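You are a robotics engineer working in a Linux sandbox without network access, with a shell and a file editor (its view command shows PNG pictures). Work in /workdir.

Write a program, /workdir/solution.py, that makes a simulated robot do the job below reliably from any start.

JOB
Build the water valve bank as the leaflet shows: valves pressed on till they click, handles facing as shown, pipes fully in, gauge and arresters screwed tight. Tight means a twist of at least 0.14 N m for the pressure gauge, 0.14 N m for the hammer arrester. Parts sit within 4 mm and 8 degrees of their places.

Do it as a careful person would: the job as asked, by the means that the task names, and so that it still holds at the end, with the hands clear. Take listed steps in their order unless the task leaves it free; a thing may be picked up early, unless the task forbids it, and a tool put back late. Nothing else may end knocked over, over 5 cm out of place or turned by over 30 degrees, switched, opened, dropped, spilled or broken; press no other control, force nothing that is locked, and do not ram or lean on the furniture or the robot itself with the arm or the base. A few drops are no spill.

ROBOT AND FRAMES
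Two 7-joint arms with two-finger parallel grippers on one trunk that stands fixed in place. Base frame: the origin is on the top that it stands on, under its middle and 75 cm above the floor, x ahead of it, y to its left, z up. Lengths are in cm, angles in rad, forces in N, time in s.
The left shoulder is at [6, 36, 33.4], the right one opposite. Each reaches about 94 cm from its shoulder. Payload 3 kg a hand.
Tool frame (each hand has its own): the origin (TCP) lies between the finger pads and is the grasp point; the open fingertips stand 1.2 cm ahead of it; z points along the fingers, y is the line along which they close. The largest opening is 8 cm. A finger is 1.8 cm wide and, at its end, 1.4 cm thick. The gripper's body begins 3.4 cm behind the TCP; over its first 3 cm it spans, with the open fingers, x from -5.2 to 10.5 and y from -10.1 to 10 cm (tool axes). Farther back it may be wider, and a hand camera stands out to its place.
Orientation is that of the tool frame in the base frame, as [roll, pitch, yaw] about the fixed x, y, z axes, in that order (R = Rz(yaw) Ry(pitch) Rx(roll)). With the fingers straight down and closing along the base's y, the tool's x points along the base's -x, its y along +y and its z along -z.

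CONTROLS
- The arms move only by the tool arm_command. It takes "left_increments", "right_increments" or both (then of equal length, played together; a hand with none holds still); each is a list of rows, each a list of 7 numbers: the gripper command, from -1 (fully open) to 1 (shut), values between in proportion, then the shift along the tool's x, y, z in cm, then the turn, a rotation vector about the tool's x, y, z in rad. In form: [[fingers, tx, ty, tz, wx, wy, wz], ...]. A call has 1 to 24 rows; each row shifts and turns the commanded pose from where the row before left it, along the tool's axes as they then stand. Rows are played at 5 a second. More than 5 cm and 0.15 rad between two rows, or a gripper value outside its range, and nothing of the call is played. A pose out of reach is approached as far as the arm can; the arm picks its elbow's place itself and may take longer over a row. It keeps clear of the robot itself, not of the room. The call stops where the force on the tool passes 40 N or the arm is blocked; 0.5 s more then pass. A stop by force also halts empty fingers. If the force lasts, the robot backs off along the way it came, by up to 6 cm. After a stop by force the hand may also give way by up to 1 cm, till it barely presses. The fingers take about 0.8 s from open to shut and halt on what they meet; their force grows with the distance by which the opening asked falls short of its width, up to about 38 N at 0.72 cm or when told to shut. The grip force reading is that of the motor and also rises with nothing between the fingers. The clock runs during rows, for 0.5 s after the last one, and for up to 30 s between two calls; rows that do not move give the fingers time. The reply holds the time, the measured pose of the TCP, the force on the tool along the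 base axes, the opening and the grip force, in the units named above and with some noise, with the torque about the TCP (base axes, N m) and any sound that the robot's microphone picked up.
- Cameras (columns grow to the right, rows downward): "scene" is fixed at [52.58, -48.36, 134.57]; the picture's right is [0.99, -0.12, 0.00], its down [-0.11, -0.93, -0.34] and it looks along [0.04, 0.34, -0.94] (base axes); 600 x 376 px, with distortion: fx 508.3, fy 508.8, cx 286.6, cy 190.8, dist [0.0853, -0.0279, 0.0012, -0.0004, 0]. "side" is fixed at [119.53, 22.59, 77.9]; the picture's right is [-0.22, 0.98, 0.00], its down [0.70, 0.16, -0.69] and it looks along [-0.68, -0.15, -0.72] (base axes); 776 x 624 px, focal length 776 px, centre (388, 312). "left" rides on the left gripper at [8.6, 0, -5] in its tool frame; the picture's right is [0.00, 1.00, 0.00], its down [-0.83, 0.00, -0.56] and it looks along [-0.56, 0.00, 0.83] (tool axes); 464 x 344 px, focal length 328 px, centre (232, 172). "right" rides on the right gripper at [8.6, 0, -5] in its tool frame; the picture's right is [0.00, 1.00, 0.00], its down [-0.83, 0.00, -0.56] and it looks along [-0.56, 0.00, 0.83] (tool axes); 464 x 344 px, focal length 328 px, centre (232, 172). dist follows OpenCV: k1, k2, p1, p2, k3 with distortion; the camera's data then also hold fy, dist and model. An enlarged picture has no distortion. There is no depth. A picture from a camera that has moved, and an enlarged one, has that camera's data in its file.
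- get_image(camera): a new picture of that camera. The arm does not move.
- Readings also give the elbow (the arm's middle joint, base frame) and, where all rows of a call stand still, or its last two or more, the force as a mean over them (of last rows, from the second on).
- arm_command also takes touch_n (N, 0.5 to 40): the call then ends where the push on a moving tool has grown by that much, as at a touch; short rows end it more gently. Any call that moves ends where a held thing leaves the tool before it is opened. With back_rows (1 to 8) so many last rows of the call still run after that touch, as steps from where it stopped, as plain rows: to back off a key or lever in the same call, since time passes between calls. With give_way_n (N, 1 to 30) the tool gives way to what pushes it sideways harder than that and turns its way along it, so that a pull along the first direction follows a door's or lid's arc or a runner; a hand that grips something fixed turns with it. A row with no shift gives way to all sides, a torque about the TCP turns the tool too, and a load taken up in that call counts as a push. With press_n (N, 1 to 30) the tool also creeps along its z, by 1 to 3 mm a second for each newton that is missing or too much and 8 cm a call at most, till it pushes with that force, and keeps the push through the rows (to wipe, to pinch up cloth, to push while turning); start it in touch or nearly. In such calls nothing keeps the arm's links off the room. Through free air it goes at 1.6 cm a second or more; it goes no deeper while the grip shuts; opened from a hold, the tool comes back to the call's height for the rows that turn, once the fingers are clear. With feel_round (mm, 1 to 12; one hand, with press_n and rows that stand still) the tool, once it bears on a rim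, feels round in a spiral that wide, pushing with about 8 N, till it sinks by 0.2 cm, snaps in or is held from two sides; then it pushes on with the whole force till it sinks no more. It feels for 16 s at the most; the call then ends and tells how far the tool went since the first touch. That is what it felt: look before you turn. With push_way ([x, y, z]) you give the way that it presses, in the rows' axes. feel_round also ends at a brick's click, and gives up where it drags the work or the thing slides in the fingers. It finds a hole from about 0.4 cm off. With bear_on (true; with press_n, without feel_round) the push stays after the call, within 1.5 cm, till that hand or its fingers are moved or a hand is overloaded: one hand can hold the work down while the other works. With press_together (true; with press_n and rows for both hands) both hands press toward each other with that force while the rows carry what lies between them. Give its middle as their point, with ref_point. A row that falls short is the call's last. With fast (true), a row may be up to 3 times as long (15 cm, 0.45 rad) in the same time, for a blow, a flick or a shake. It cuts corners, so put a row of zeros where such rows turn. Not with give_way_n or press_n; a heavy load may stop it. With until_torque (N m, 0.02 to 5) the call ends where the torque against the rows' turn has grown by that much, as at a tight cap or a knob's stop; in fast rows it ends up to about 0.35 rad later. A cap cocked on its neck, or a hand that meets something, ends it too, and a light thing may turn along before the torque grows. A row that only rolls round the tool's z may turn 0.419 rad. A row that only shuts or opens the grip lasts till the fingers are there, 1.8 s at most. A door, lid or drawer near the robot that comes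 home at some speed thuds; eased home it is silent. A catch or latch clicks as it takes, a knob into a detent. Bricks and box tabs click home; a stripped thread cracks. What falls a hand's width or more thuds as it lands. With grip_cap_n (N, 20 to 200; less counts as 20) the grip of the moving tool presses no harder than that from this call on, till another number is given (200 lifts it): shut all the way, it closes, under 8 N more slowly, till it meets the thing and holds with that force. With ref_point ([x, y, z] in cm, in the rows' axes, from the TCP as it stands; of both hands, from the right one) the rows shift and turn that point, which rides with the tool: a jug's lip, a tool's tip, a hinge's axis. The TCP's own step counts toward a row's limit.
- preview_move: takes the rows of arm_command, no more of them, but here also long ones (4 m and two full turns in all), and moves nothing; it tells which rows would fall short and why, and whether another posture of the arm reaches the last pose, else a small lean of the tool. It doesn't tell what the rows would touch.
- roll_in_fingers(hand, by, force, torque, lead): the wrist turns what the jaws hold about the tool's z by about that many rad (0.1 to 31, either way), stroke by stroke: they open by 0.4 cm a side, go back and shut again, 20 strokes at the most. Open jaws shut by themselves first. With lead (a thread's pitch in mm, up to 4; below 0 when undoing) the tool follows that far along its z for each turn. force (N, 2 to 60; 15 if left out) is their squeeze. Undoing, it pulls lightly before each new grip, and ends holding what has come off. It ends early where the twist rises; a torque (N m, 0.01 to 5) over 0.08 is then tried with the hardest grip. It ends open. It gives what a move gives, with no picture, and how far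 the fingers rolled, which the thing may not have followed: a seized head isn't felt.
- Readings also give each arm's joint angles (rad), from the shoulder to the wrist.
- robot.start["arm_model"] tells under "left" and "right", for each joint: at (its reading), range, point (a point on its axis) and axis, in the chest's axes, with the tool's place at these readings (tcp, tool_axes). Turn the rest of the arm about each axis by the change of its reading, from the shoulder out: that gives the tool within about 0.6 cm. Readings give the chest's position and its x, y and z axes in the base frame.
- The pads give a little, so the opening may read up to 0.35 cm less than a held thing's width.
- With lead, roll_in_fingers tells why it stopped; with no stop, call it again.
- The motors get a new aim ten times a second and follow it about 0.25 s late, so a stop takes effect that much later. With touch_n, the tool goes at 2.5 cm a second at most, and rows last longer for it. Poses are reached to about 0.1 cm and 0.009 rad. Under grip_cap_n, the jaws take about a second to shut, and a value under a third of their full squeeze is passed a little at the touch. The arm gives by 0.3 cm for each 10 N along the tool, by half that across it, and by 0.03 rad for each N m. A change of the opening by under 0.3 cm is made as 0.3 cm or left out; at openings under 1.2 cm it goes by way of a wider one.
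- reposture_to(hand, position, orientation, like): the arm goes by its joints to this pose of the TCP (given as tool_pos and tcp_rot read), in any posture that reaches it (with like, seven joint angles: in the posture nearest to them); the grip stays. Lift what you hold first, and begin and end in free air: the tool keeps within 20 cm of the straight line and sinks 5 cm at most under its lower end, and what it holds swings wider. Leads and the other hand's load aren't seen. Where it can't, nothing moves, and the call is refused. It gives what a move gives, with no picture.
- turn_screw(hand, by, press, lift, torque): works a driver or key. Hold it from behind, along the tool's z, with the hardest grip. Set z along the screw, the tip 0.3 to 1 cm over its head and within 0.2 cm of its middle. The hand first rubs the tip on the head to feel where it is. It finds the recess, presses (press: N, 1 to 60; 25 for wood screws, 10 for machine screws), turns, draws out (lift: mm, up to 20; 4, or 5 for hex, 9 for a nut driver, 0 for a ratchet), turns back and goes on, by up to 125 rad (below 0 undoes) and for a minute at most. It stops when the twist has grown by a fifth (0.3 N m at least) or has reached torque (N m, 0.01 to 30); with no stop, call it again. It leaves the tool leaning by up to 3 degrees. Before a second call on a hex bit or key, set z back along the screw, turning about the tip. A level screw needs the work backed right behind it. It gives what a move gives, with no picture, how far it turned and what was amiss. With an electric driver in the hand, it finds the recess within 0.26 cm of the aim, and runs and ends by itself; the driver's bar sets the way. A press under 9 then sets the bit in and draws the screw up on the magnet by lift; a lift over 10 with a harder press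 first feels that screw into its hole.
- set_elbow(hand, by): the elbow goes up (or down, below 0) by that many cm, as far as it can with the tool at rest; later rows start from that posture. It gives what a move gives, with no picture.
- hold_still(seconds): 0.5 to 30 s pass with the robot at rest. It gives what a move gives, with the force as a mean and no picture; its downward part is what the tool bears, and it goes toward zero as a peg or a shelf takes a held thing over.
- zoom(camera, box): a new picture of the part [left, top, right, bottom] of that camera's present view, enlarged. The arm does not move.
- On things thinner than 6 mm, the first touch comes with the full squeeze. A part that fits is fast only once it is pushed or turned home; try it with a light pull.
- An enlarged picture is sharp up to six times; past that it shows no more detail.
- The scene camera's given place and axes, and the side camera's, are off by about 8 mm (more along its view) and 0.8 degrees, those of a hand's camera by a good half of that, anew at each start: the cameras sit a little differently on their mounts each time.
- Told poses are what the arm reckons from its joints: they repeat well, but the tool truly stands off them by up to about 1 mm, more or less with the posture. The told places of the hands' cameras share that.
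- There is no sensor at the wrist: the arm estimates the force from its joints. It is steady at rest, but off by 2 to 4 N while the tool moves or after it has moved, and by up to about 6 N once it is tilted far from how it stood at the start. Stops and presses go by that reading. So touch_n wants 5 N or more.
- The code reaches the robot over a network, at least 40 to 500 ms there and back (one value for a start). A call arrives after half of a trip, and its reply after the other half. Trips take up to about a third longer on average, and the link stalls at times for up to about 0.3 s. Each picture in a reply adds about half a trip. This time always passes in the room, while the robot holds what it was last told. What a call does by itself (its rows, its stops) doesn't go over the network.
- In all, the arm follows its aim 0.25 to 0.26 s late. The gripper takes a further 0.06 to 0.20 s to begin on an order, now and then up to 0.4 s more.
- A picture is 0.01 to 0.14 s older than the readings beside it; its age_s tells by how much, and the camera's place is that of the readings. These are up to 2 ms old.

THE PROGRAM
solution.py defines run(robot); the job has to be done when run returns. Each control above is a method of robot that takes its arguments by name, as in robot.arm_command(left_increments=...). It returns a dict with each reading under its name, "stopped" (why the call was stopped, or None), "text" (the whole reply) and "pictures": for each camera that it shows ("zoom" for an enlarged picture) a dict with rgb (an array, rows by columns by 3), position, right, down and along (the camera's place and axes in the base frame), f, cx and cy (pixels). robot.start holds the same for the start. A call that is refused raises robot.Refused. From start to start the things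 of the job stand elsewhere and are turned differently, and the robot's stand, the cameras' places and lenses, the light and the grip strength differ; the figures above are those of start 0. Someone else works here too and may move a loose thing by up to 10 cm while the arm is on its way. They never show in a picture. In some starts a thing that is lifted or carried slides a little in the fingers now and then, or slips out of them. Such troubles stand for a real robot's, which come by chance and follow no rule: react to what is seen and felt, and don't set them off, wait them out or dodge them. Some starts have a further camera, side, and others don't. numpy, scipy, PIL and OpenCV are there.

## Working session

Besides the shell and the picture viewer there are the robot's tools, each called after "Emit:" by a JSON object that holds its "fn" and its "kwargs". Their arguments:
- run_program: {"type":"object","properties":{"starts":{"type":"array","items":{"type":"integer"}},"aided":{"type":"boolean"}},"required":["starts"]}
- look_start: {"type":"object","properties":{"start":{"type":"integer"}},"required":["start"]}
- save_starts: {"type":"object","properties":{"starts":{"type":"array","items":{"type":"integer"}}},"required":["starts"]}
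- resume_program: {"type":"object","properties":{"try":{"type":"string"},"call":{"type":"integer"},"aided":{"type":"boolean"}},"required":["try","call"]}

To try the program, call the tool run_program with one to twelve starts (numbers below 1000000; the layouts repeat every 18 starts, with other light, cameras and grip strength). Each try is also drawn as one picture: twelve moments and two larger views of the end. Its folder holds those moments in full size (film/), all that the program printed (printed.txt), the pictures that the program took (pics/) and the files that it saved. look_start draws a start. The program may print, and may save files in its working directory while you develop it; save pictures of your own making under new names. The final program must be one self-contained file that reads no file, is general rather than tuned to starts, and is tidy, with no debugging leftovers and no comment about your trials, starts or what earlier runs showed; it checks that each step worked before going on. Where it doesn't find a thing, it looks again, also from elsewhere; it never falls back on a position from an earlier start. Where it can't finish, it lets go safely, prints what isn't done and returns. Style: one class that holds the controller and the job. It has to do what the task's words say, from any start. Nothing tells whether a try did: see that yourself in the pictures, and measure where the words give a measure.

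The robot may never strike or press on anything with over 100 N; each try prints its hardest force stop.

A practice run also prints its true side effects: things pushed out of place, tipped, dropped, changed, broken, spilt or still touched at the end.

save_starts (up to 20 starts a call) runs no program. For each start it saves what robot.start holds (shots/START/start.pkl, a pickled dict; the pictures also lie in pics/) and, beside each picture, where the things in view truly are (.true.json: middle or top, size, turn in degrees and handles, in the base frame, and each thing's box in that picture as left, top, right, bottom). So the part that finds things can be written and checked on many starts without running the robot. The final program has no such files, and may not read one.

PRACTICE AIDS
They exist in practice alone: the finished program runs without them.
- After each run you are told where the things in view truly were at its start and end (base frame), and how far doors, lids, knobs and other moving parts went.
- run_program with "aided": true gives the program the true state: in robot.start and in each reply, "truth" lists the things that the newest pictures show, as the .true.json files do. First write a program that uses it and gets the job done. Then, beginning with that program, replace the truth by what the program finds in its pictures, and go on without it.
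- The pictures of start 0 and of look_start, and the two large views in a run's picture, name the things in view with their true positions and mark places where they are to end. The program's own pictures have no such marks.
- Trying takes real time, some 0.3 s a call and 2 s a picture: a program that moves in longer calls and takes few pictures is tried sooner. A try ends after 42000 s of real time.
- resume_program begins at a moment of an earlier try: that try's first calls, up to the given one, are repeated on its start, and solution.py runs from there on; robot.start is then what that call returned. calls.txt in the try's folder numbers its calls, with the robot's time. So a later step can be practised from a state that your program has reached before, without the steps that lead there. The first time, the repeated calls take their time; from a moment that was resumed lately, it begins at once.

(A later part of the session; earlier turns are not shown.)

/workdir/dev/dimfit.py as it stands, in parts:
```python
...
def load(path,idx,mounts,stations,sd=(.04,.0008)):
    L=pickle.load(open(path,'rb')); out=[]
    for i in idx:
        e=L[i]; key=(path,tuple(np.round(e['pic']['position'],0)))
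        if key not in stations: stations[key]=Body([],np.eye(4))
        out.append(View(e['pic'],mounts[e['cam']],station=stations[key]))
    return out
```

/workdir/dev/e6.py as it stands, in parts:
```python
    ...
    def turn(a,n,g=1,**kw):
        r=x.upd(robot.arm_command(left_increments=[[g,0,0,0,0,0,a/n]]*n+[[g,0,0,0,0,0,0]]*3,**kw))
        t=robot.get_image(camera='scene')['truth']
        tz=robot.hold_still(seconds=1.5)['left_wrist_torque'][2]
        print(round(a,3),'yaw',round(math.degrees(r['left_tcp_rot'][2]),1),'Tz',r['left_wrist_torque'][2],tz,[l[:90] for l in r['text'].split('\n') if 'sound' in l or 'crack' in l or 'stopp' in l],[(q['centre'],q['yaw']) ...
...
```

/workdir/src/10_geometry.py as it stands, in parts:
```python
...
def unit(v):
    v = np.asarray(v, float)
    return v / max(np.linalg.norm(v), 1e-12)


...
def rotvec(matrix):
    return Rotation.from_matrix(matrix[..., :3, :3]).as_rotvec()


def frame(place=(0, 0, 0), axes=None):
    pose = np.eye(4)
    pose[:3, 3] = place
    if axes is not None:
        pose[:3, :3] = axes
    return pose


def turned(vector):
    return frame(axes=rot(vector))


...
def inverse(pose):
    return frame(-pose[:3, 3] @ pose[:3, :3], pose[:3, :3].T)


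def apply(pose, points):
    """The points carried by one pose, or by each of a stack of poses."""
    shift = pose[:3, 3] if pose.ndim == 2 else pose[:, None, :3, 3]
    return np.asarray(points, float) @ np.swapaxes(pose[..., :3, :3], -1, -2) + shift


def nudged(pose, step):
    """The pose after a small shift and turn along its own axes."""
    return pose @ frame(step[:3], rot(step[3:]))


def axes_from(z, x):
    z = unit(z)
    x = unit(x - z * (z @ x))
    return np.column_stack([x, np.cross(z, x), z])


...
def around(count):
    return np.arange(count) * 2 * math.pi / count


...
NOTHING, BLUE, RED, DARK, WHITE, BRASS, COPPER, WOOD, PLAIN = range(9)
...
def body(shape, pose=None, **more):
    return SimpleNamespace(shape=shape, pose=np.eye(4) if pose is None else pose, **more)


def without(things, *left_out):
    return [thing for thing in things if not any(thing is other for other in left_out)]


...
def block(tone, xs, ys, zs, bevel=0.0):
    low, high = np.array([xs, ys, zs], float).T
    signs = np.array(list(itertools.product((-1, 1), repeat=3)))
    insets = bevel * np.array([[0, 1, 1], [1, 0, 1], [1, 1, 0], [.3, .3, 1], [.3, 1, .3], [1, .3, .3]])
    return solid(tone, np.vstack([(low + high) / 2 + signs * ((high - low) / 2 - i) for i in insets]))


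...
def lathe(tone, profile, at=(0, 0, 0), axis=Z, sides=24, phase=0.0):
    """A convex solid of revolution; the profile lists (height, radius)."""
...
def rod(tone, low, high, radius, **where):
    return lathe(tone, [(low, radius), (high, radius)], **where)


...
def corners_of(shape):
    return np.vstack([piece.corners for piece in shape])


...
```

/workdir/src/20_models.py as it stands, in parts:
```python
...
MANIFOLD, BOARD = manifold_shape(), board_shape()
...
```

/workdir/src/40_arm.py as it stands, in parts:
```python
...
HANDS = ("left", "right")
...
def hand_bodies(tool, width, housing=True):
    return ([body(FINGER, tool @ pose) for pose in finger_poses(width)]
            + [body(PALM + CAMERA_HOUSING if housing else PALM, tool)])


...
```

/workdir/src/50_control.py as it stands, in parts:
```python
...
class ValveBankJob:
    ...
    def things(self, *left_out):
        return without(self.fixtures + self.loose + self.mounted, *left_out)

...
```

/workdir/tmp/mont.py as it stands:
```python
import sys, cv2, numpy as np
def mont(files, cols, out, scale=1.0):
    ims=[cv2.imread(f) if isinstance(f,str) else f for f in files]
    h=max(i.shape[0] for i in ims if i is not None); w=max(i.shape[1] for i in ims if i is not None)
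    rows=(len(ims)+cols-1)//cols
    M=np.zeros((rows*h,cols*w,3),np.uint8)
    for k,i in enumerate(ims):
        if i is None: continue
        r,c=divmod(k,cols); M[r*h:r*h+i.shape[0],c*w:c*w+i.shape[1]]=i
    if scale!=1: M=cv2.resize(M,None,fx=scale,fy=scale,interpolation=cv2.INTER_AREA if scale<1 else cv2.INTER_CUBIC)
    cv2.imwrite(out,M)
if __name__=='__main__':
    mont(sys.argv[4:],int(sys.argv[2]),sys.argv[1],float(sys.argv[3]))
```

```bash
cd /workdir && cat > src/30_vision.py <<'E'
# ---------------------------------------------------------------- pictures

def view_of(picture, mount, screens=()):
    """A picture with its camera.

    `mount` corrects the told place of the camera in all its pictures, `station` in this one alone.
    `screens` are bodies that may hide things.
    """
    rgb = np.asarray(picture["rgb"], np.float32)
    told = frame(picture["position"], axes_from(picture["along"], np.array(picture["right"], float)))
    return SimpleNamespace(rgb=rgb, size=np.array(rgb.shape[1::-1]), f=float(picture["f"]), told=told,
                           centre=np.array([picture["cx"], picture["cy"]]) - 0.5,
                           mount=mount, station=body([]), screens=list(screens))


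def camera_pose(view):
    return view.told @ view.mount.pose @ view.station.pose


def project(view, points):
    local = apply(inverse(camera_pose(view)), points)
    return view.centre + view.f * local[..., :2] / np.maximum(local[..., 2:], 0.1)


def rays_of(view, pixels):
    """The camera's place, and the way from it through each pixel."""
    pose, flat = camera_pose(view), (np.asarray(pixels, float) - view.centre) / view.f
    return pose[:3, 3], np.concatenate([flat, np.ones_like(flat[..., :1])], -1) @ pose[:3, :3].T


def in_picture(view, pixels, border=0):
    return ((pixels >= border) & (pixels <= view.size - 1 - border)).all(-1)


def sampled(image, pixels):
    where = np.asarray(pixels, np.float32)
    return cv2.remap(image, where[..., 0], where[..., 1], cv2.INTER_LINEAR, borderMode=cv2.BORDER_REPLICATE)


def scale_at(view, point):
    """Pixels per cm."""
    return view.f / max(apply(inverse(camera_pose(view)), point)[2], 1.0)


def ramp(value, low, high):
    return np.clip((value - low) / (high - low), 0, 1)


def likeness(rgb, tone):
    """How much each colour looks like the tone, from 0 to 1."""
    r, g, b = rgb[..., 0], rgb[..., 1], rgb[..., 2]
    top = np.maximum(np.maximum(r, g), b)
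    vivid = (top - np.minimum(np.minimum(r, g), b)) / (top + 12)
    hue = (g - b) / (np.abs(r - b) + 4)
    warm = ramp(r - b, 8, 25)
    if tone == BLUE:
        return ramp((b - r) / (b + r + 30), 0.13, 0.26) * ramp((b - g) / (b + 20), 0.05, 0.16)
    if tone == RED:
        return ramp((r - g) / (r + g + 20), 0.17, 0.29) * ramp(hue, 0.29, 0.19)
    if tone == DARK:
        return ramp(top, 125, 85) * ramp(np.abs(r - b), 34, 20)
    if tone == WHITE:
        return ramp(top, 120, 165) * ramp(vivid, 0.24, 0.14)
    if tone == BRASS:
        return warm * ramp(vivid, 0.52, 0.68) * ramp(hue, 0.42, 0.54)
    if tone == COPPER:
        return warm * ramp(vivid, 0.42, 0.58) * ramp(hue, 0.18, 0.27) * ramp(hue, 0.58, 0.48)
    if tone == WOOD:
        return warm * ramp(vivid, 0.70, 0.56) * ramp(hue, 0.38, 0.5) * ramp(top, 60, 100)
    return np.zeros_like(r)


def cast(view, bodies, pixels):
    """Depth, body number and tone that each pixel would show."""
    eye, rays = rays_of(view, np.reshape(pixels, (-1, 2)))
    lengths = np.linalg.norm(rays, axis=1)
    axis = unit((rays / lengths[:, None]).mean(0))
    spread = math.acos(min((rays @ axis / lengths).min(), 1))
    depth = np.full(len(rays), np.inf)
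    owner, tone = np.full(len(rays), -1), np.zeros(len(rays), int)
    for number, thing in enumerate(bodies):
        start, centre, ways = apply(inverse(thing.pose), eye), axis @ thing.pose[:3, :3], rays @ thing.pose[:3, :3]
        for piece in thing.shape:
            toward = piece.middle - start
            distance = math.sqrt(toward @ toward)
            cone = math.asin(piece.radius / distance) if distance > piece.radius else math.pi
            if cone + spread < math.pi and centre @ toward < distance * math.cos(cone + spread):
                continue
            near = np.flatnonzero(ways @ toward >= distance * math.cos(cone) * lengths)
            slope = (piece.normals @ ways[near].T).astype(np.float32)
            slope[slope == 0] = 1e-9
            steps = (piece.offsets - piece.normals @ start).astype(np.float32)[:, None] / slope
            enter = np.where(slope < 0, steps, -np.inf).max(0)
            hit = (enter < np.where(slope > 0, steps, np.inf).min(0)) & (enter > 0) & (enter < depth[near])
            near = near[hit]
            depth[near], owner[near], tone[near] = enter[hit], number, piece.tone
    return depth, owner, tone


def pixel_grid(view, thing, count):
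    """About that many pixels, spread over the thing's part of the picture."""
    corners = project(view, apply(thing.pose, corners_of(thing.shape)))
    low, high = np.maximum(corners.min(0) - 4, 1), np.minimum(corners.max(0) + 4, view.size - 2)
    if (high - low).min() < 6:
        return None
    stride = max(math.sqrt((high - low).prod() / count), 1.0)
    return np.stack(np.meshgrid(*(np.arange(a, b, stride) for a, b in zip(low, high))), -1)


Edges = namedtuple("Edges", "points normals inner outer")


def expected_edges(view, thing, others):
    """Points on the visible borders between the thing's tones, and along its outline."""
    grid = pixel_grid(view, thing, 9000 if len(thing.shape) > 10 else 1500)
    if grid is None:
        return None
    bodies = [thing, *others, *view.screens]

    def labels(pixels):
        depth, owner, tone = cast(view, bodies, pixels)
        return (owner * 16 + tone).reshape(pixels.shape[:-1]), depth.reshape(pixels.shape[:-1])

    label = labels(grid)[0]
    own = (label >= 0) & (label < 16)
    pairs = [(np.s_[:, :-1], np.s_[:, 1:]), (np.s_[:-1], np.s_[1:])]
    cuts = [(label[p] != label[q]) & (own[p] | own[q]) for p, q in pairs]
    a, b, first = (np.concatenate([source[pair[end]][cut] for pair, cut in zip(pairs, cuts)])
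                   for source, end in ((grid, 0), (grid, 1), (label, 0)))
    if len(a) < 8:
        return None
    for _ in range(5):
        half = (a + b) / 2
        same = (labels(half)[0] == first)[:, None]
        a, b = np.where(same, half, a), np.where(same, b, half)
    (label_a, label_b), (depth_a, depth_b) = labels(np.stack([a, b]))
    swap = depth_b < depth_a
    inner, outer = np.where(swap, label_b, label_a), np.where(swap, label_a, label_b)
    spots = (a + b) / 2
    circle = np.column_stack([np.cos(around(12)), np.sin(around(12))])
    nearby = labels(spots[:, None] + 1.3 * circle)[0]
    inside = nearby == inner[:, None]
    normals = -(inside @ circle)
    keep = ((inner >= 0) & (inner < 16) & (np.abs(inside.sum(1) - 6) <= 1)
            & (inside | (nearby == outer[:, None])).all(1) & (np.linalg.norm(normals, axis=1) > 3))
    if keep.sum() < 6:
        return None
    eye, rays = rays_of(view, spots[keep])
    points = apply(inverse(thing.pose), eye + rays * np.minimum(depth_a, depth_b)[keep, None])
    return Edges(points, normals[keep] / np.linalg.norm(normals[keep], axis=1)[:, None],
                 inner[keep], np.where(outer[keep] < 0, NOTHING, outer[keep] % 16))


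TRUST = {BLUE: 1.0, RED: 1.0, WHITE: 0.8, DARK: 0.5, BRASS: 0.4, COPPER: 0.4}


def measured_edges(view, thing, edges, span):
    """Where each expected edge is found along its normal, in pixels, and how clear it is."""
    spots = project(view, apply(thing.pose, edges.points))
    side = 3
    offsets = np.arange(-span - side - 1, span + side + 2)
    colours = sampled(view.rgb, spots[:, None] + offsets[:, None] * edges.normals[:, None])
    leaning, trust = np.zeros(colours.shape[:2]), np.zeros(len(spots))
    for tone, worth in TRUST.items():
        for tones, sign in ((edges.inner, 1), (edges.outer, -1)):
            rows = (tones == tone) & (edges.inner != edges.outer)
            if rows.any():
                leaning[rows] += sign * worth * likeness(colours[rows], tone)
                trust[rows] += worth
    total = np.cumsum(leaning, 1)
    drop = (2 * total[:, side:-side] - total[:, :-2 * side] - total[:, 2 * side:]) / side
    places = offsets[side:-side] + 0.5
    best = np.argmax(drop * np.exp(-0.35 * (places / span) ** 2), 1)
    rows = np.arange(len(spots))
    clear = drop[rows, best] / np.maximum(trust, 0.1)
    window = colours[rows[:, None], best[:, None] + 1 + np.arange(2 * side)]
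    contrast = window[:, 0] - window[:, -1]
    share = np.einsum("nkc,nc->nk", window - window[:, -1:], contrast) / ((contrast ** 2).sum(1)[:, None] + 1)
    found = places[best] + np.clip(np.clip(share, 0, 1).sum(1) - side, -1.5, 1.5)
    usable = in_picture(view, spots + found[:, None] * edges.normals, side)
    return found, np.minimum(trust, 1) * usable, ramp(clear, 0.25, 0.6)


def slopes(view, thing, edges):
    """Pixel motion along the edge normals for a nudge of the thing and for a nudge of the camera."""
    relative = inverse(camera_pose(view)) @ thing.pose
    local = apply(relative, edges.points)
    along = np.column_stack([edges.normals, -(edges.normals * local[:, :2]).sum(1) / local[:, 2]])
    along *= view.f / local[:, 2:]
    in_thing = along @ relative[:3, :3]
    return np.hstack([in_thing, np.cross(edges.points, in_thing)]), -np.hstack([along, np.cross(local, along)])


def freedom(thing, shift, turn, axes=None, pivot=(0, 0, 0)):
    """Lets a fit move a body or camera from where it is: by about so much along and about the axes.

    The axes are the thing's own unless given; the turns are about the pivot, in its own frame.
    """
    to_axes = np.eye(3) if axes is None else axes[:3, :3].T @ thing.pose[:3, :3]
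    motion = np.block([[to_axes, -to_axes @ np.cross(pivot, -np.eye(3))], [np.zeros((3, 3)), to_axes]])
    motion /= np.concatenate([np.broadcast_to(shift, 3), np.broadcast_to(turn, 3)])[:, None]
    return thing, thing.pose.copy(), motion.T @ motion


def fit(thing, views, others, free, spans=(0.8, 0.4, 0.2, 0.12)):
    """Moves whatever is free till the thing's edges lie on those in the pictures.

    Edges are sought within each of the spans in turn. Returns the share of them found in place.
    """
    slots = {id(item): np.s_[6 * k:6 * k + 6] for k, (item, _, _) in enumerate(free)}
    size, matched = 6 * len(free), 0.0
    for span in spans:
        sightings = [(view, edges) for view in views if (edges := expected_edges(view, thing, others))]
        if not sightings:
            return 0.0
        for _ in range(2):
            equations = []
            for view, edges in sightings:
                scale = scale_at(view, apply(thing.pose, edges.points.mean(0)))
                reach = int(np.clip(span * scale, 2, 40))
                found, trust, clear = measured_edges(view, thing, edges, reach)
                rows = np.zeros((len(found), size))
                by_thing, by_camera = slopes(view, thing, edges)
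                for item, slope in ((thing, by_thing), (view.mount, by_camera), (view.station, by_camera)):
                    if id(item) in slots:
                        rows[:, slots[id(item)]] = slope
                noise = 0.4 + 0.012 * scale + 0.12 * reach
                weights = trust * clear * min(1.0, 60 / max(trust @ clear, 1))
                equations.append((rows / noise, found / noise, weights, trust, clear > 0.3,
                                  np.full(len(found), (1.0 + 0.05 * scale) / noise)))
            rows, misses, weights, trust, seen, limits = map(np.concatenate, zip(*equations))
            prior, pull = np.zeros((size, size)), np.zeros(size)
            for item, pose, information in free:
                back, slot = inverse(item.pose) @ pose, slots[id(item)]
                prior[slot, slot] = information
                pull[slot] = information @ np.concatenate([back[:3, 3], rotvec(back)])
            robust = weights
            for _ in range(5):
                step = np.linalg.solve(prior + (rows.T * robust) @ rows, pull + (rows.T * robust) @ misses)
                robust = weights / (1 + ((misses - rows @ step) / 1.5) ** 2)
            for item, _, _ in free:
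                item.pose = nudged(item.pose, step[slots[id(item)]])
            matched = trust @ (seen & (np.abs(misses - rows @ step) < limits)) / max(trust.sum(), 10)
    return matched


E
cat > dev/vis.py <<'E'
import sys,pickle,glob,time
sys.path.insert(0,'/workdir/tmp')
from mont import mont
for f in sorted(glob.glob('/workdir/src/*.py')): exec(compile(open(f).read(),f,'exec'))
np.set_printoptions(precision=3,suppress=True,linewidth=170)
MTRUE=turned(math.pi/4*Z)@frame((40,-32.5,0))
def overlay(view,bodies,k=2,others=()):
    im=cv2.resize(np.clip(view.rgb,0,255).astype(np.uint8)[:,:,::-1].copy(),None,fx=k,fy=k,interpolation=cv2.INTER_CUBIC)
    for b in bodies:
        e=expected_edges(view,b,without(list(bodies)+list(others),b))
        if e is None: continue
        for p in project(view,apply(b.pose,e.points)):
            cv2.circle(im,(int(((p[0]+.5)*k-.5)*16),int(((p[1]+.5)*k-.5)*16)),int(7*k),(0,255,0),-1,cv2.LINE_AA,4)
    return im
def toolof(st,h): return frame(st[h+'_tool_pos'],Rotation.from_euler('xyz',st[h+'_tcp_rot']).as_matrix())
def loadrun(f):
    L=pickle.load(open(f,'rb')); mounts={c:body([]) for c in('left','right','scene','side')}; V=[]
    for e in L:
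        sc=[b for h in HANDS for b in hand_bodies(toolof(e['st'],h),e['st'][h+'_width'],h!=e['cam'])]
        v=view_of(e['pic'],mounts[e['cam']],sc); v.tag=e['tag']; v.cam=e['cam']; v.truth=e['truth']; v.st=e['st']; V.append(v)
    return V,mounts
RUNS=sorted(glob.glob('/workdir/runs/01[12]_*/log.pkl'))
E
cat > tmp/a1.py <<'E'
exec(open('/workdir/dev/vis.py').read())
out={}; ims=[]
for f in RUNS:
    V,mo=loadrun(f); cal=[v for v in V if v.tag=='cal']; t=time.time()
    M=body(MANIFOLD,MTRUE.copy()); 
    free=[freedom(M,(1,1,.001),(1e-4,1e-4,.05))]+[freedom(mo[h],.6,.012) for h in HANDS]
    fit(M,cal,[],free,(1.0,.6))
    free+=[freedom(v.station,.05,.001) for v in cal]
    m=fit(M,cal,[],free,(.4,.2,.12))
    d=inverse(MTRUE)@M.pose
    print(f[-16:-8],round(m,2),d[:3,3],rotvec(d)[2].round(4),[mo[h].pose[:3,3].round(2) for h in HANDS],[rotvec(mo[h].pose) for h in HANDS],round(time.time()-t,1))
    sv=[v for v in V if v.cam=='scene']; m=fit(M,sv[1:],[],[freedom(mo['scene'],.9,.015)],(3,2,1,.5,.25)); 
    out[f]=(M.pose,{k:v.pose for k,v in mo.items()},[v.station.pose for v in V])
    if len(ims)<6: ims+=[overlay(cal[0],[M]),overlay(cal[-1],[M])]
pickle.dump(out,open('tmp/cal.pkl','wb')); mont(ims,2,'tmp/m.png')
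E
python3 tmp/a1.py
```

```text
start100 0.82 [-0.105 -0.059 -0.   ] -0.0059 [array([-0.02,  0.4 ,  0.51]), array([-0.39, -0.35, -0.46])] [array([-0.011,  0.001,  0.007]), array([ 0.007, -0.007,  0.007])] 1.5
start112 0.85 [ 0.1   -0.064 -0.   ] -0.009 [array([-0.09,  0.24, -0.57]), array([ 0.07, -0.38, -0.12])] [array([-0.005, -0.003,  0.004]), array([-0.004, -0.005,  0.007])] 1.3
start114 0.82 [-0.018 -0.046 -0.   ] -0.003 [array([-0.23,  0.08, -0.97]), array([ 0.15,  0.39, -0.63])] [array([ 0.   , -0.002,  0.   ]), array([ 0.007,  0.001, -0.001])] 1.3
start116 0.81 [ 0.095 -0.034 -0.   ] -0.0068 [array([ 0.06, -0.06, -0.18]), array([ 0.36, -0.03, -0.37])] [array([-0.011, -0.01 ,  0.001]), array([0.002, 0.003, 0.004])] 1.3
start117 0.84 [-0.051  0.085  0.   ] 0.0038 [array([-0.24,  0.3 ,  0.32]), array([ 0.13,  0.14, -0.31])] [array([-0.003, -0.002,  0.001]), array([ 0.01 ,  0.   , -0.007])] 1.4
start119 0.85 [-0.102  0.089  0.   ] -0.0011 [array([-0.41, -0.62, -0.62]), array([-0.07,  0.26,  0.97])] [array([ 0.007, -0.006,  0.004]), array([ 0.006, -0.01 ,  0.007])] 1.4
start120 0.85 [-0.049 -0.088 -0.   ] -0.009 [array([ 0.02, -0.19, -1.39]), array([ 0.41, -0.56, -0.2 ])] [array([-0.006, -0.005,  0.001]), array([-0.004, -0.005,  0.012])] 1.4
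start122 0.84 [ 0.076  0.02  -0.   ] -0.0029 [array([0.2 , 0.13, 0.2 ]), array([-0.08,  0.01,  0.21])] [array([-0.013,  0.001,  0.011]), array([0.004, 0.007, 0.002])] 1.4
start125 0.83 [0.07  0.012 0.   ] -0.0018 [array([ 0.48, -0.21, -0.51]), array([ 0.32,  0.42, -0.05])] [array([-0.004, -0.001,  0.003]), array([ 0.008, -0.007, -0.008])] 1.4
```

View /workdir/tmp/m.png

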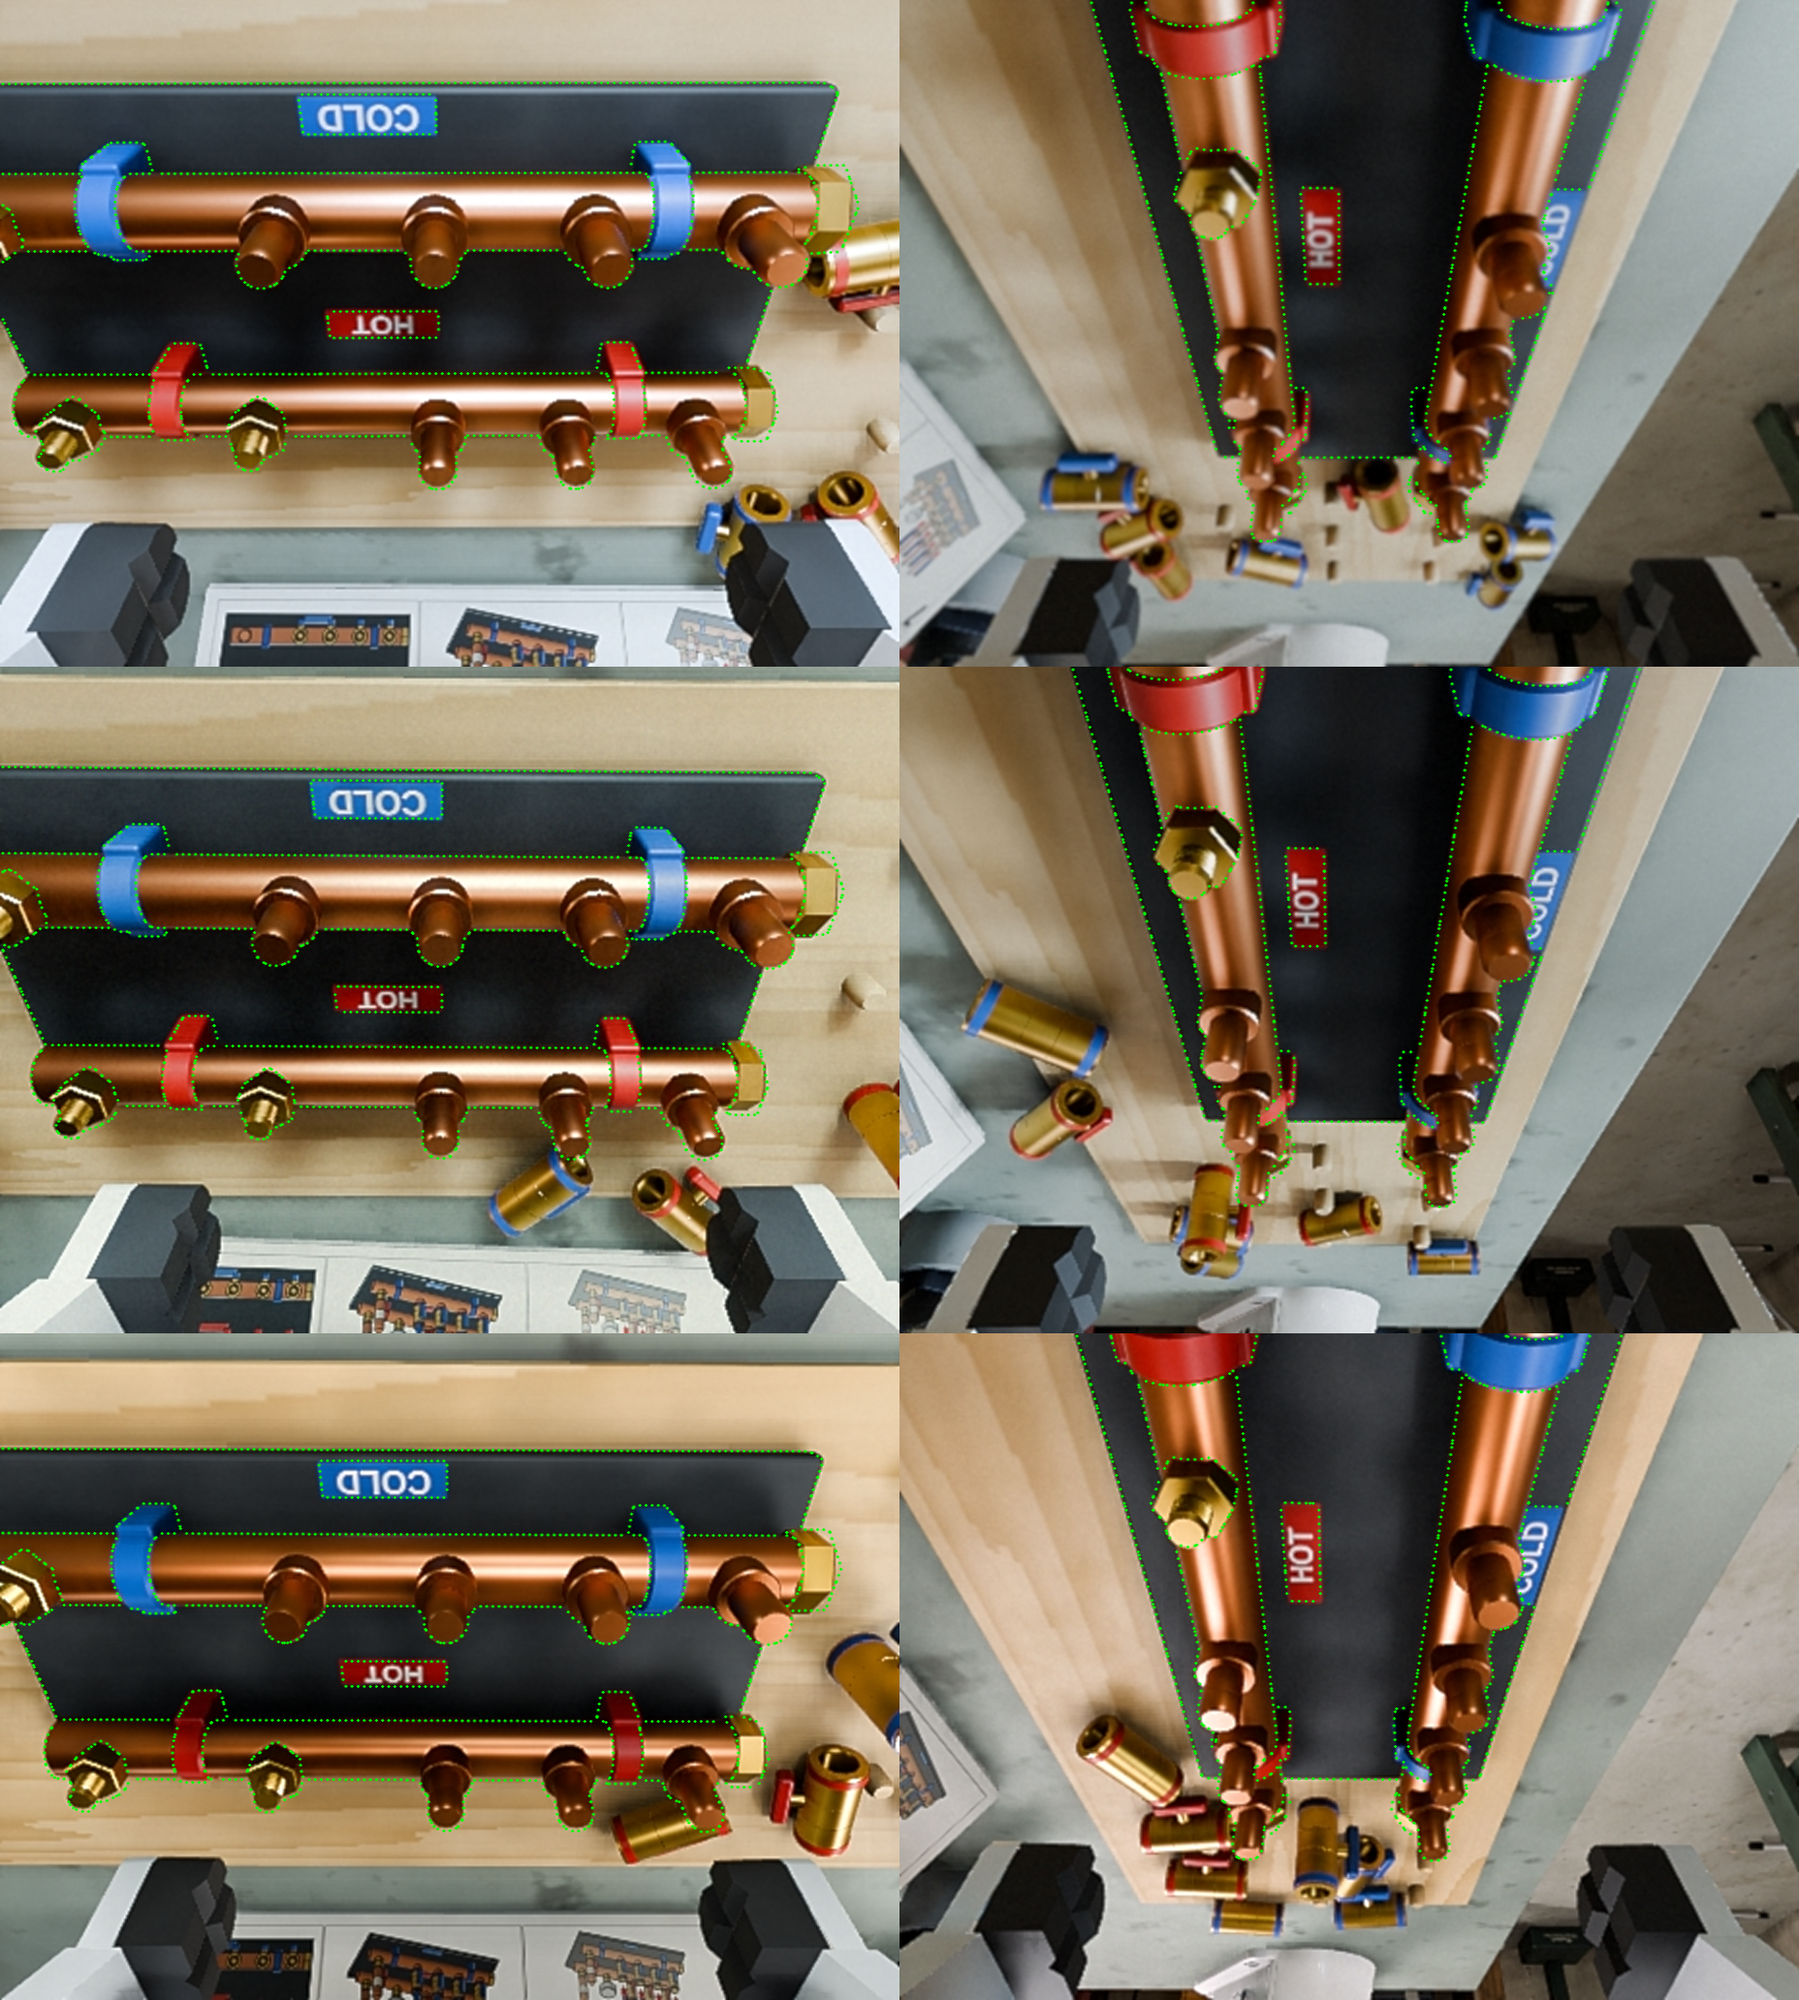

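```bash
cd /workdir && cat > dev/dimfit.py <<'E'
exec(open('/workdir/dev/vis.py').read())
def dimfit(make,P,keys,groups,spans,sig=.5,generic=False):
    """groups: list of (things, views, free, others); things share the shape make(P)"""
    P0=dict(P); K=len(keys)
    for span in spans:
        sh=make(P); alt={k:make({**P,k:P[k]+.03}) for k in keys}; G=[]
        for things,views,free,others in groups:
            slot={id(it):np.s_[6*k:6*k+6] for k,(it,_,_) in enumerate(free)}; n=6*len(free); rows=[];ms=[];ws=[]
            for b in things: b.shape=sh
            for b in things:
              for v in views:
                e=expected_edges(v,b,without(list(things)+list(others),b))
                if e is None: continue
                sc=scale_at(v,apply(b.pose,e.points.mean(0))); reach=int(np.clip(span*sc,2,40))
                f,tr,cl=measured_edges(v,b,e,reach); w=tr*cl; sp=project(v,apply(b.pose,e.points))
                if generic:
                    off=np.arange(-reach-2,reach+2.01,.5); c=sampled(v.rgb,sp[:,None]+off[:,None]*e.normals[:,None])
                    g=np.linalg.norm(c[:,4:]-c[:,:-4],axis=2); o=off[2:-2]; k=np.argmax(g*np.exp(-.7*(o/reach)**2),1); r=np.arange(len(k))
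                    gg=g*(np.abs(o[None]-o[k][:,None])<=1); f2=(gg*o).sum(1)/(gg.sum(1)+1e-6); w2=.4*ramp(g[r,k],15,50)*in_picture(v,sp,5)
                    f=np.where(w>.3,f,f2); w=np.where(w>.3,w,w2)
                row=np.zeros((len(f),n+K)); a,c=slopes(v,b,e)
                for it,s in((b,a),(v.mount,c),(v.station,c)):
                    if id(it) in slot: row[:,slot[id(it)]]=s
                def where(shape):
                    bb=body(shape,b.pose); lo=np.full(len(f),-.6-.06*sc); hi=-lo
                    def ins(t):
                        d,o,tn=cast(v,[bb],sp+t[:,None]*e.normals); return (o==0)&(tn==e.inner)
                    ok=ins(lo)&~ins(hi)
                    for _ in range(7):
                        m=(lo+hi)/2; i=ins(m); lo=np.where(i,m,lo); hi=np.where(i,hi,m)
                    return (lo+hi)/2,ok
                t0,ok=where(sh)
                for j,k in enumerate(keys):
                    t,o2=where(alt[k]); row[:,n+j]=(t-t0)/.03*o2
                w=w*ok; noise=.4+.012*sc+.1*reach
                rows.append(row/noise); ms.append(f/noise); ws.append(w*min(1,100/max(w.sum(),1)))
            rows,ms,ws=map(np.concatenate,(rows,ms,ws)); prior=np.zeros((n+K,n+K)); pull=np.zeros(n+K)
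            for it,pose,inf in free:
                back=inverse(it.pose)@pose; s=slot[id(it)]; prior[s,s]=inf; pull[s]=inf@np.concatenate([back[:3,3],rotvec(back)])
            G.append(SimpleNamespace(rows=rows,ms=ms,ws=ws,rb=ws,prior=prior,pull=pull,n=n,free=free,slot=slot))
        for _ in range(6):
            S=np.eye(K)/sig**2; r=np.array([P0[k]-P[k] for k in keys])/sig**2
            for g in G:
                g.H=g.prior+(g.rows.T*g.rb)@g.rows; g.b=g.pull+(g.rows.T*g.rb)@g.ms; n=g.n; A=np.linalg.solve(g.H[:n,:n],g.H[:n,n:])
                S+=g.H[n:,n:]-g.H[n:,:n]@A; r+=g.b[n:]-A.T@g.b[:n]
            d=np.linalg.solve(S,r)
            for g in G:
                n=g.n; g.st=np.r_[np.linalg.solve(g.H[:n,:n],g.b[:n]-g.H[:n,n:]@d),d]; g.rb=g.ws/(1+((g.ms-g.rows@g.st)/1.5)**2)
        for g in G:
            for it,_,_ in g.free: it.pose=nudged(it.pose,g.st[g.slot[id(it)]])
        for j,k in enumerate(keys): P[k]+=d[j]
        print(span,'med res',np.mean([np.median(np.abs(g.ms-g.rows@g.st)[g.ws>.02]) for g in G]).round(2),' '.join(f'{k}={P[k]:.2f}' for k in keys),flush=True)
E
cat > tmp/a2.py <<'E'
exec(open('/workdir/dev/dimfit.py').read())
P=dict(L=17.25,W=8.5,T=2.1,sep=4.7,bz=4.25,br=1.4,b0=-15.8,b1=15.8,nut0=-16.9,nr=1.7,s0=-13.5,ds=5.5,top=8.7,sh=6.5,cr=1.15,sr=.75,g=5.25,a=13.25,st=7.75,str=.52,c0=-10.75,c1=9.25,cw=.7,cv=1.9,ct=4.5,cR=1.55,lw=2.5,lh=.72,lc=-7.6,lhot=1.75,hr=1.25,B=.9)
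def make(P):
    p=SimpleNamespace(**P)
    s=[block(DARK,(-p.L,p.L),(-p.W,p.W),(p.B,p.T),.2)]
    for y,tone,n,ly in((-p.sep,BLUE,4,p.lc),(p.sep,RED,3,p.lhot)):
        s.append(rod(COPPER,p.b0,p.b1,p.br,at=(0,y,p.bz),axis=X))
        s.append(rod(BRASS,p.nut0,p.b0,p.nr,at=(0,y,p.bz),axis=X,sides=6,phase=0))
        s.append(block(tone,(-p.lw,p.lw),(ly-p.lh,ly+p.lh),(p.T-.1,p.T+.02)))
        for c in(p.c0,p.c1):
            s.append(block(tone,(c-p.cw,c+p.cw),(y-p.cv,y+p.cv),(p.T-.3,p.ct),.15))
            s.append(rod(tone,c-p.cw+.05,c+p.cw-.05,p.cR,at=(0,y,p.bz),axis=X))
        for k in range(n):
            at=(p.s0+k*p.ds,y,0)
            s.append(rod(COPPER,p.bz,p.sh,p.cr,at=at)); s.append(lathe(COPPER,[(p.sh,p.sr),(p.top-.35,p.sr),(p.top,p.sr-.15)],at=at))
        for u in [p.a]+([p.g] if tone==RED else []):
            s.append(rod(BRASS,p.bz+.9,p.sh,p.hr,at=(u,y,0),sides=6,phase=math.pi/6)); s.append(rod(BRASS,p.sh,p.st,p.str,at=(u,y,0)))
    return s
C=pickle.load(open('tmp/cal.pkl','rb')); groups=[]
for f in RUNS[::1][:7]:
    V,mo=loadrun(f); cal=[v for v in V if v.tag=='cal']
    M=body(MANIFOLD,MTRUE.copy())
    free=[freedom(M,(.3,.3,.001),(1e-4,1e-4,.001))]+[freedom(mo[h],(.4,.4,.9),.012) for h in HANDS]+[freedom(v.station,.05,.001) for v in cal]
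    for h in HANDS: mo[h].pose=C[f][1][h]
    groups.append(([M],cal,free,[]))
dimfit(make,P,[k for k in P if k!='B'],groups,(.3,.2,.12),generic=True)
for g in groups: print((inverse(MTRUE)@g[0][0].pose)[:3,3],[g[2][k][0].pose[:3,3].round(2) for k in(1,2)],np.std([f[0].pose[:3,3] for f in g[2][3:]],0))
E
time python3 tmp/a2.py
```

```text
0.3 med res 0.42 L=17.26 W=8.49 T=2.17 sep=4.65 bz=4.25 br=1.38 b0=-15.83 b1=15.73 nut0=-16.94 nr=1.67 s0=-13.58 ds=5.53 top=8.68 sh=6.52 cr=1.14 sr=0.74 g=5.22 a=13.27 st=7.68 str=0.54 c0=-10.82 c1=9.24 cw=0.72 cv=1.92 ct=4.51 cR=1.49 lw=2.55 lh=0.75 lc=-7.57 lhot=1.70 hr=1.18
0.2 med res 0.38 L=17.25 W=8.49 T=2.17 sep=4.65 bz=4.24 br=1.38 b0=-15.84 b1=15.73 nut0=-16.95 nr=1.68 s0=-13.59 ds=5.53 top=8.69 sh=6.52 cr=1.14 sr=0.74 g=5.22 a=13.27 st=7.68 str=0.55 c0=-10.82 c1=9.24 cw=0.72 cv=1.92 ct=4.53 cR=1.49 lw=2.55 lh=0.74 lc=-7.56 lhot=1.69 hr=1.18
0.12 med res 0.39 L=17.25 W=8.49 T=2.17 sep=4.65 bz=4.24 br=1.38 b0=-15.84 b1=15.73 nut0=-16.96 nr=1.68 s0=-13.59 ds=5.53 top=8.68 sh=6.51 cr=1.14 sr=0.74 g=5.22 a=13.27 st=7.68 str=0.54 c0=-10.82 c1=9.24 cw=0.72 cv=1.92 ct=4.53 cR=1.49 lw=2.55 lh=0.74 lc=-7.58 lhot=1.69 hr=1.18
[-0.061 -0.057 -0.   ] [array([-0.12,  0.43,  0.53]), array([-0.45, -0.45, -0.44])] [0.023 0.018 0.014]
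[ 0.137 -0.062  0.   ] [array([-0.21,  0.24, -0.57]), array([-0.05, -0.5 , -0.09])] [0.024 0.04  0.033]
[ 0.028 -0.041 -0.   ] [array([-0.3 ,  0.07, -0.97]), array([ 0.1 ,  0.28, -0.61])] [0.016 0.02  0.019]
[ 0.129 -0.032 -0.   ] [array([-0.04, -0.01, -0.18]), array([ 0.28, -0.12, -0.34])] [0.013 0.026 0.015]
[-0.007  0.085  0.   ] [array([-0.22,  0.31,  0.33]), array([ 0.15,  0.04, -0.28])] [0.036 0.033 0.017]
[-0.058  0.085  0.   ] [array([-0.43, -0.62, -0.61]), array([-0.09,  0.15,  1.01])] [0.032 0.03  0.02 ]
[-0.008 -0.084 -0.   ] [array([-0.12, -0.15, -1.38]), array([ 0.28, -0.67, -0.17])] [0.037 0.047 0.038]
real	1m20.583s
user	1m39.293s
sys	0m0.197s
```

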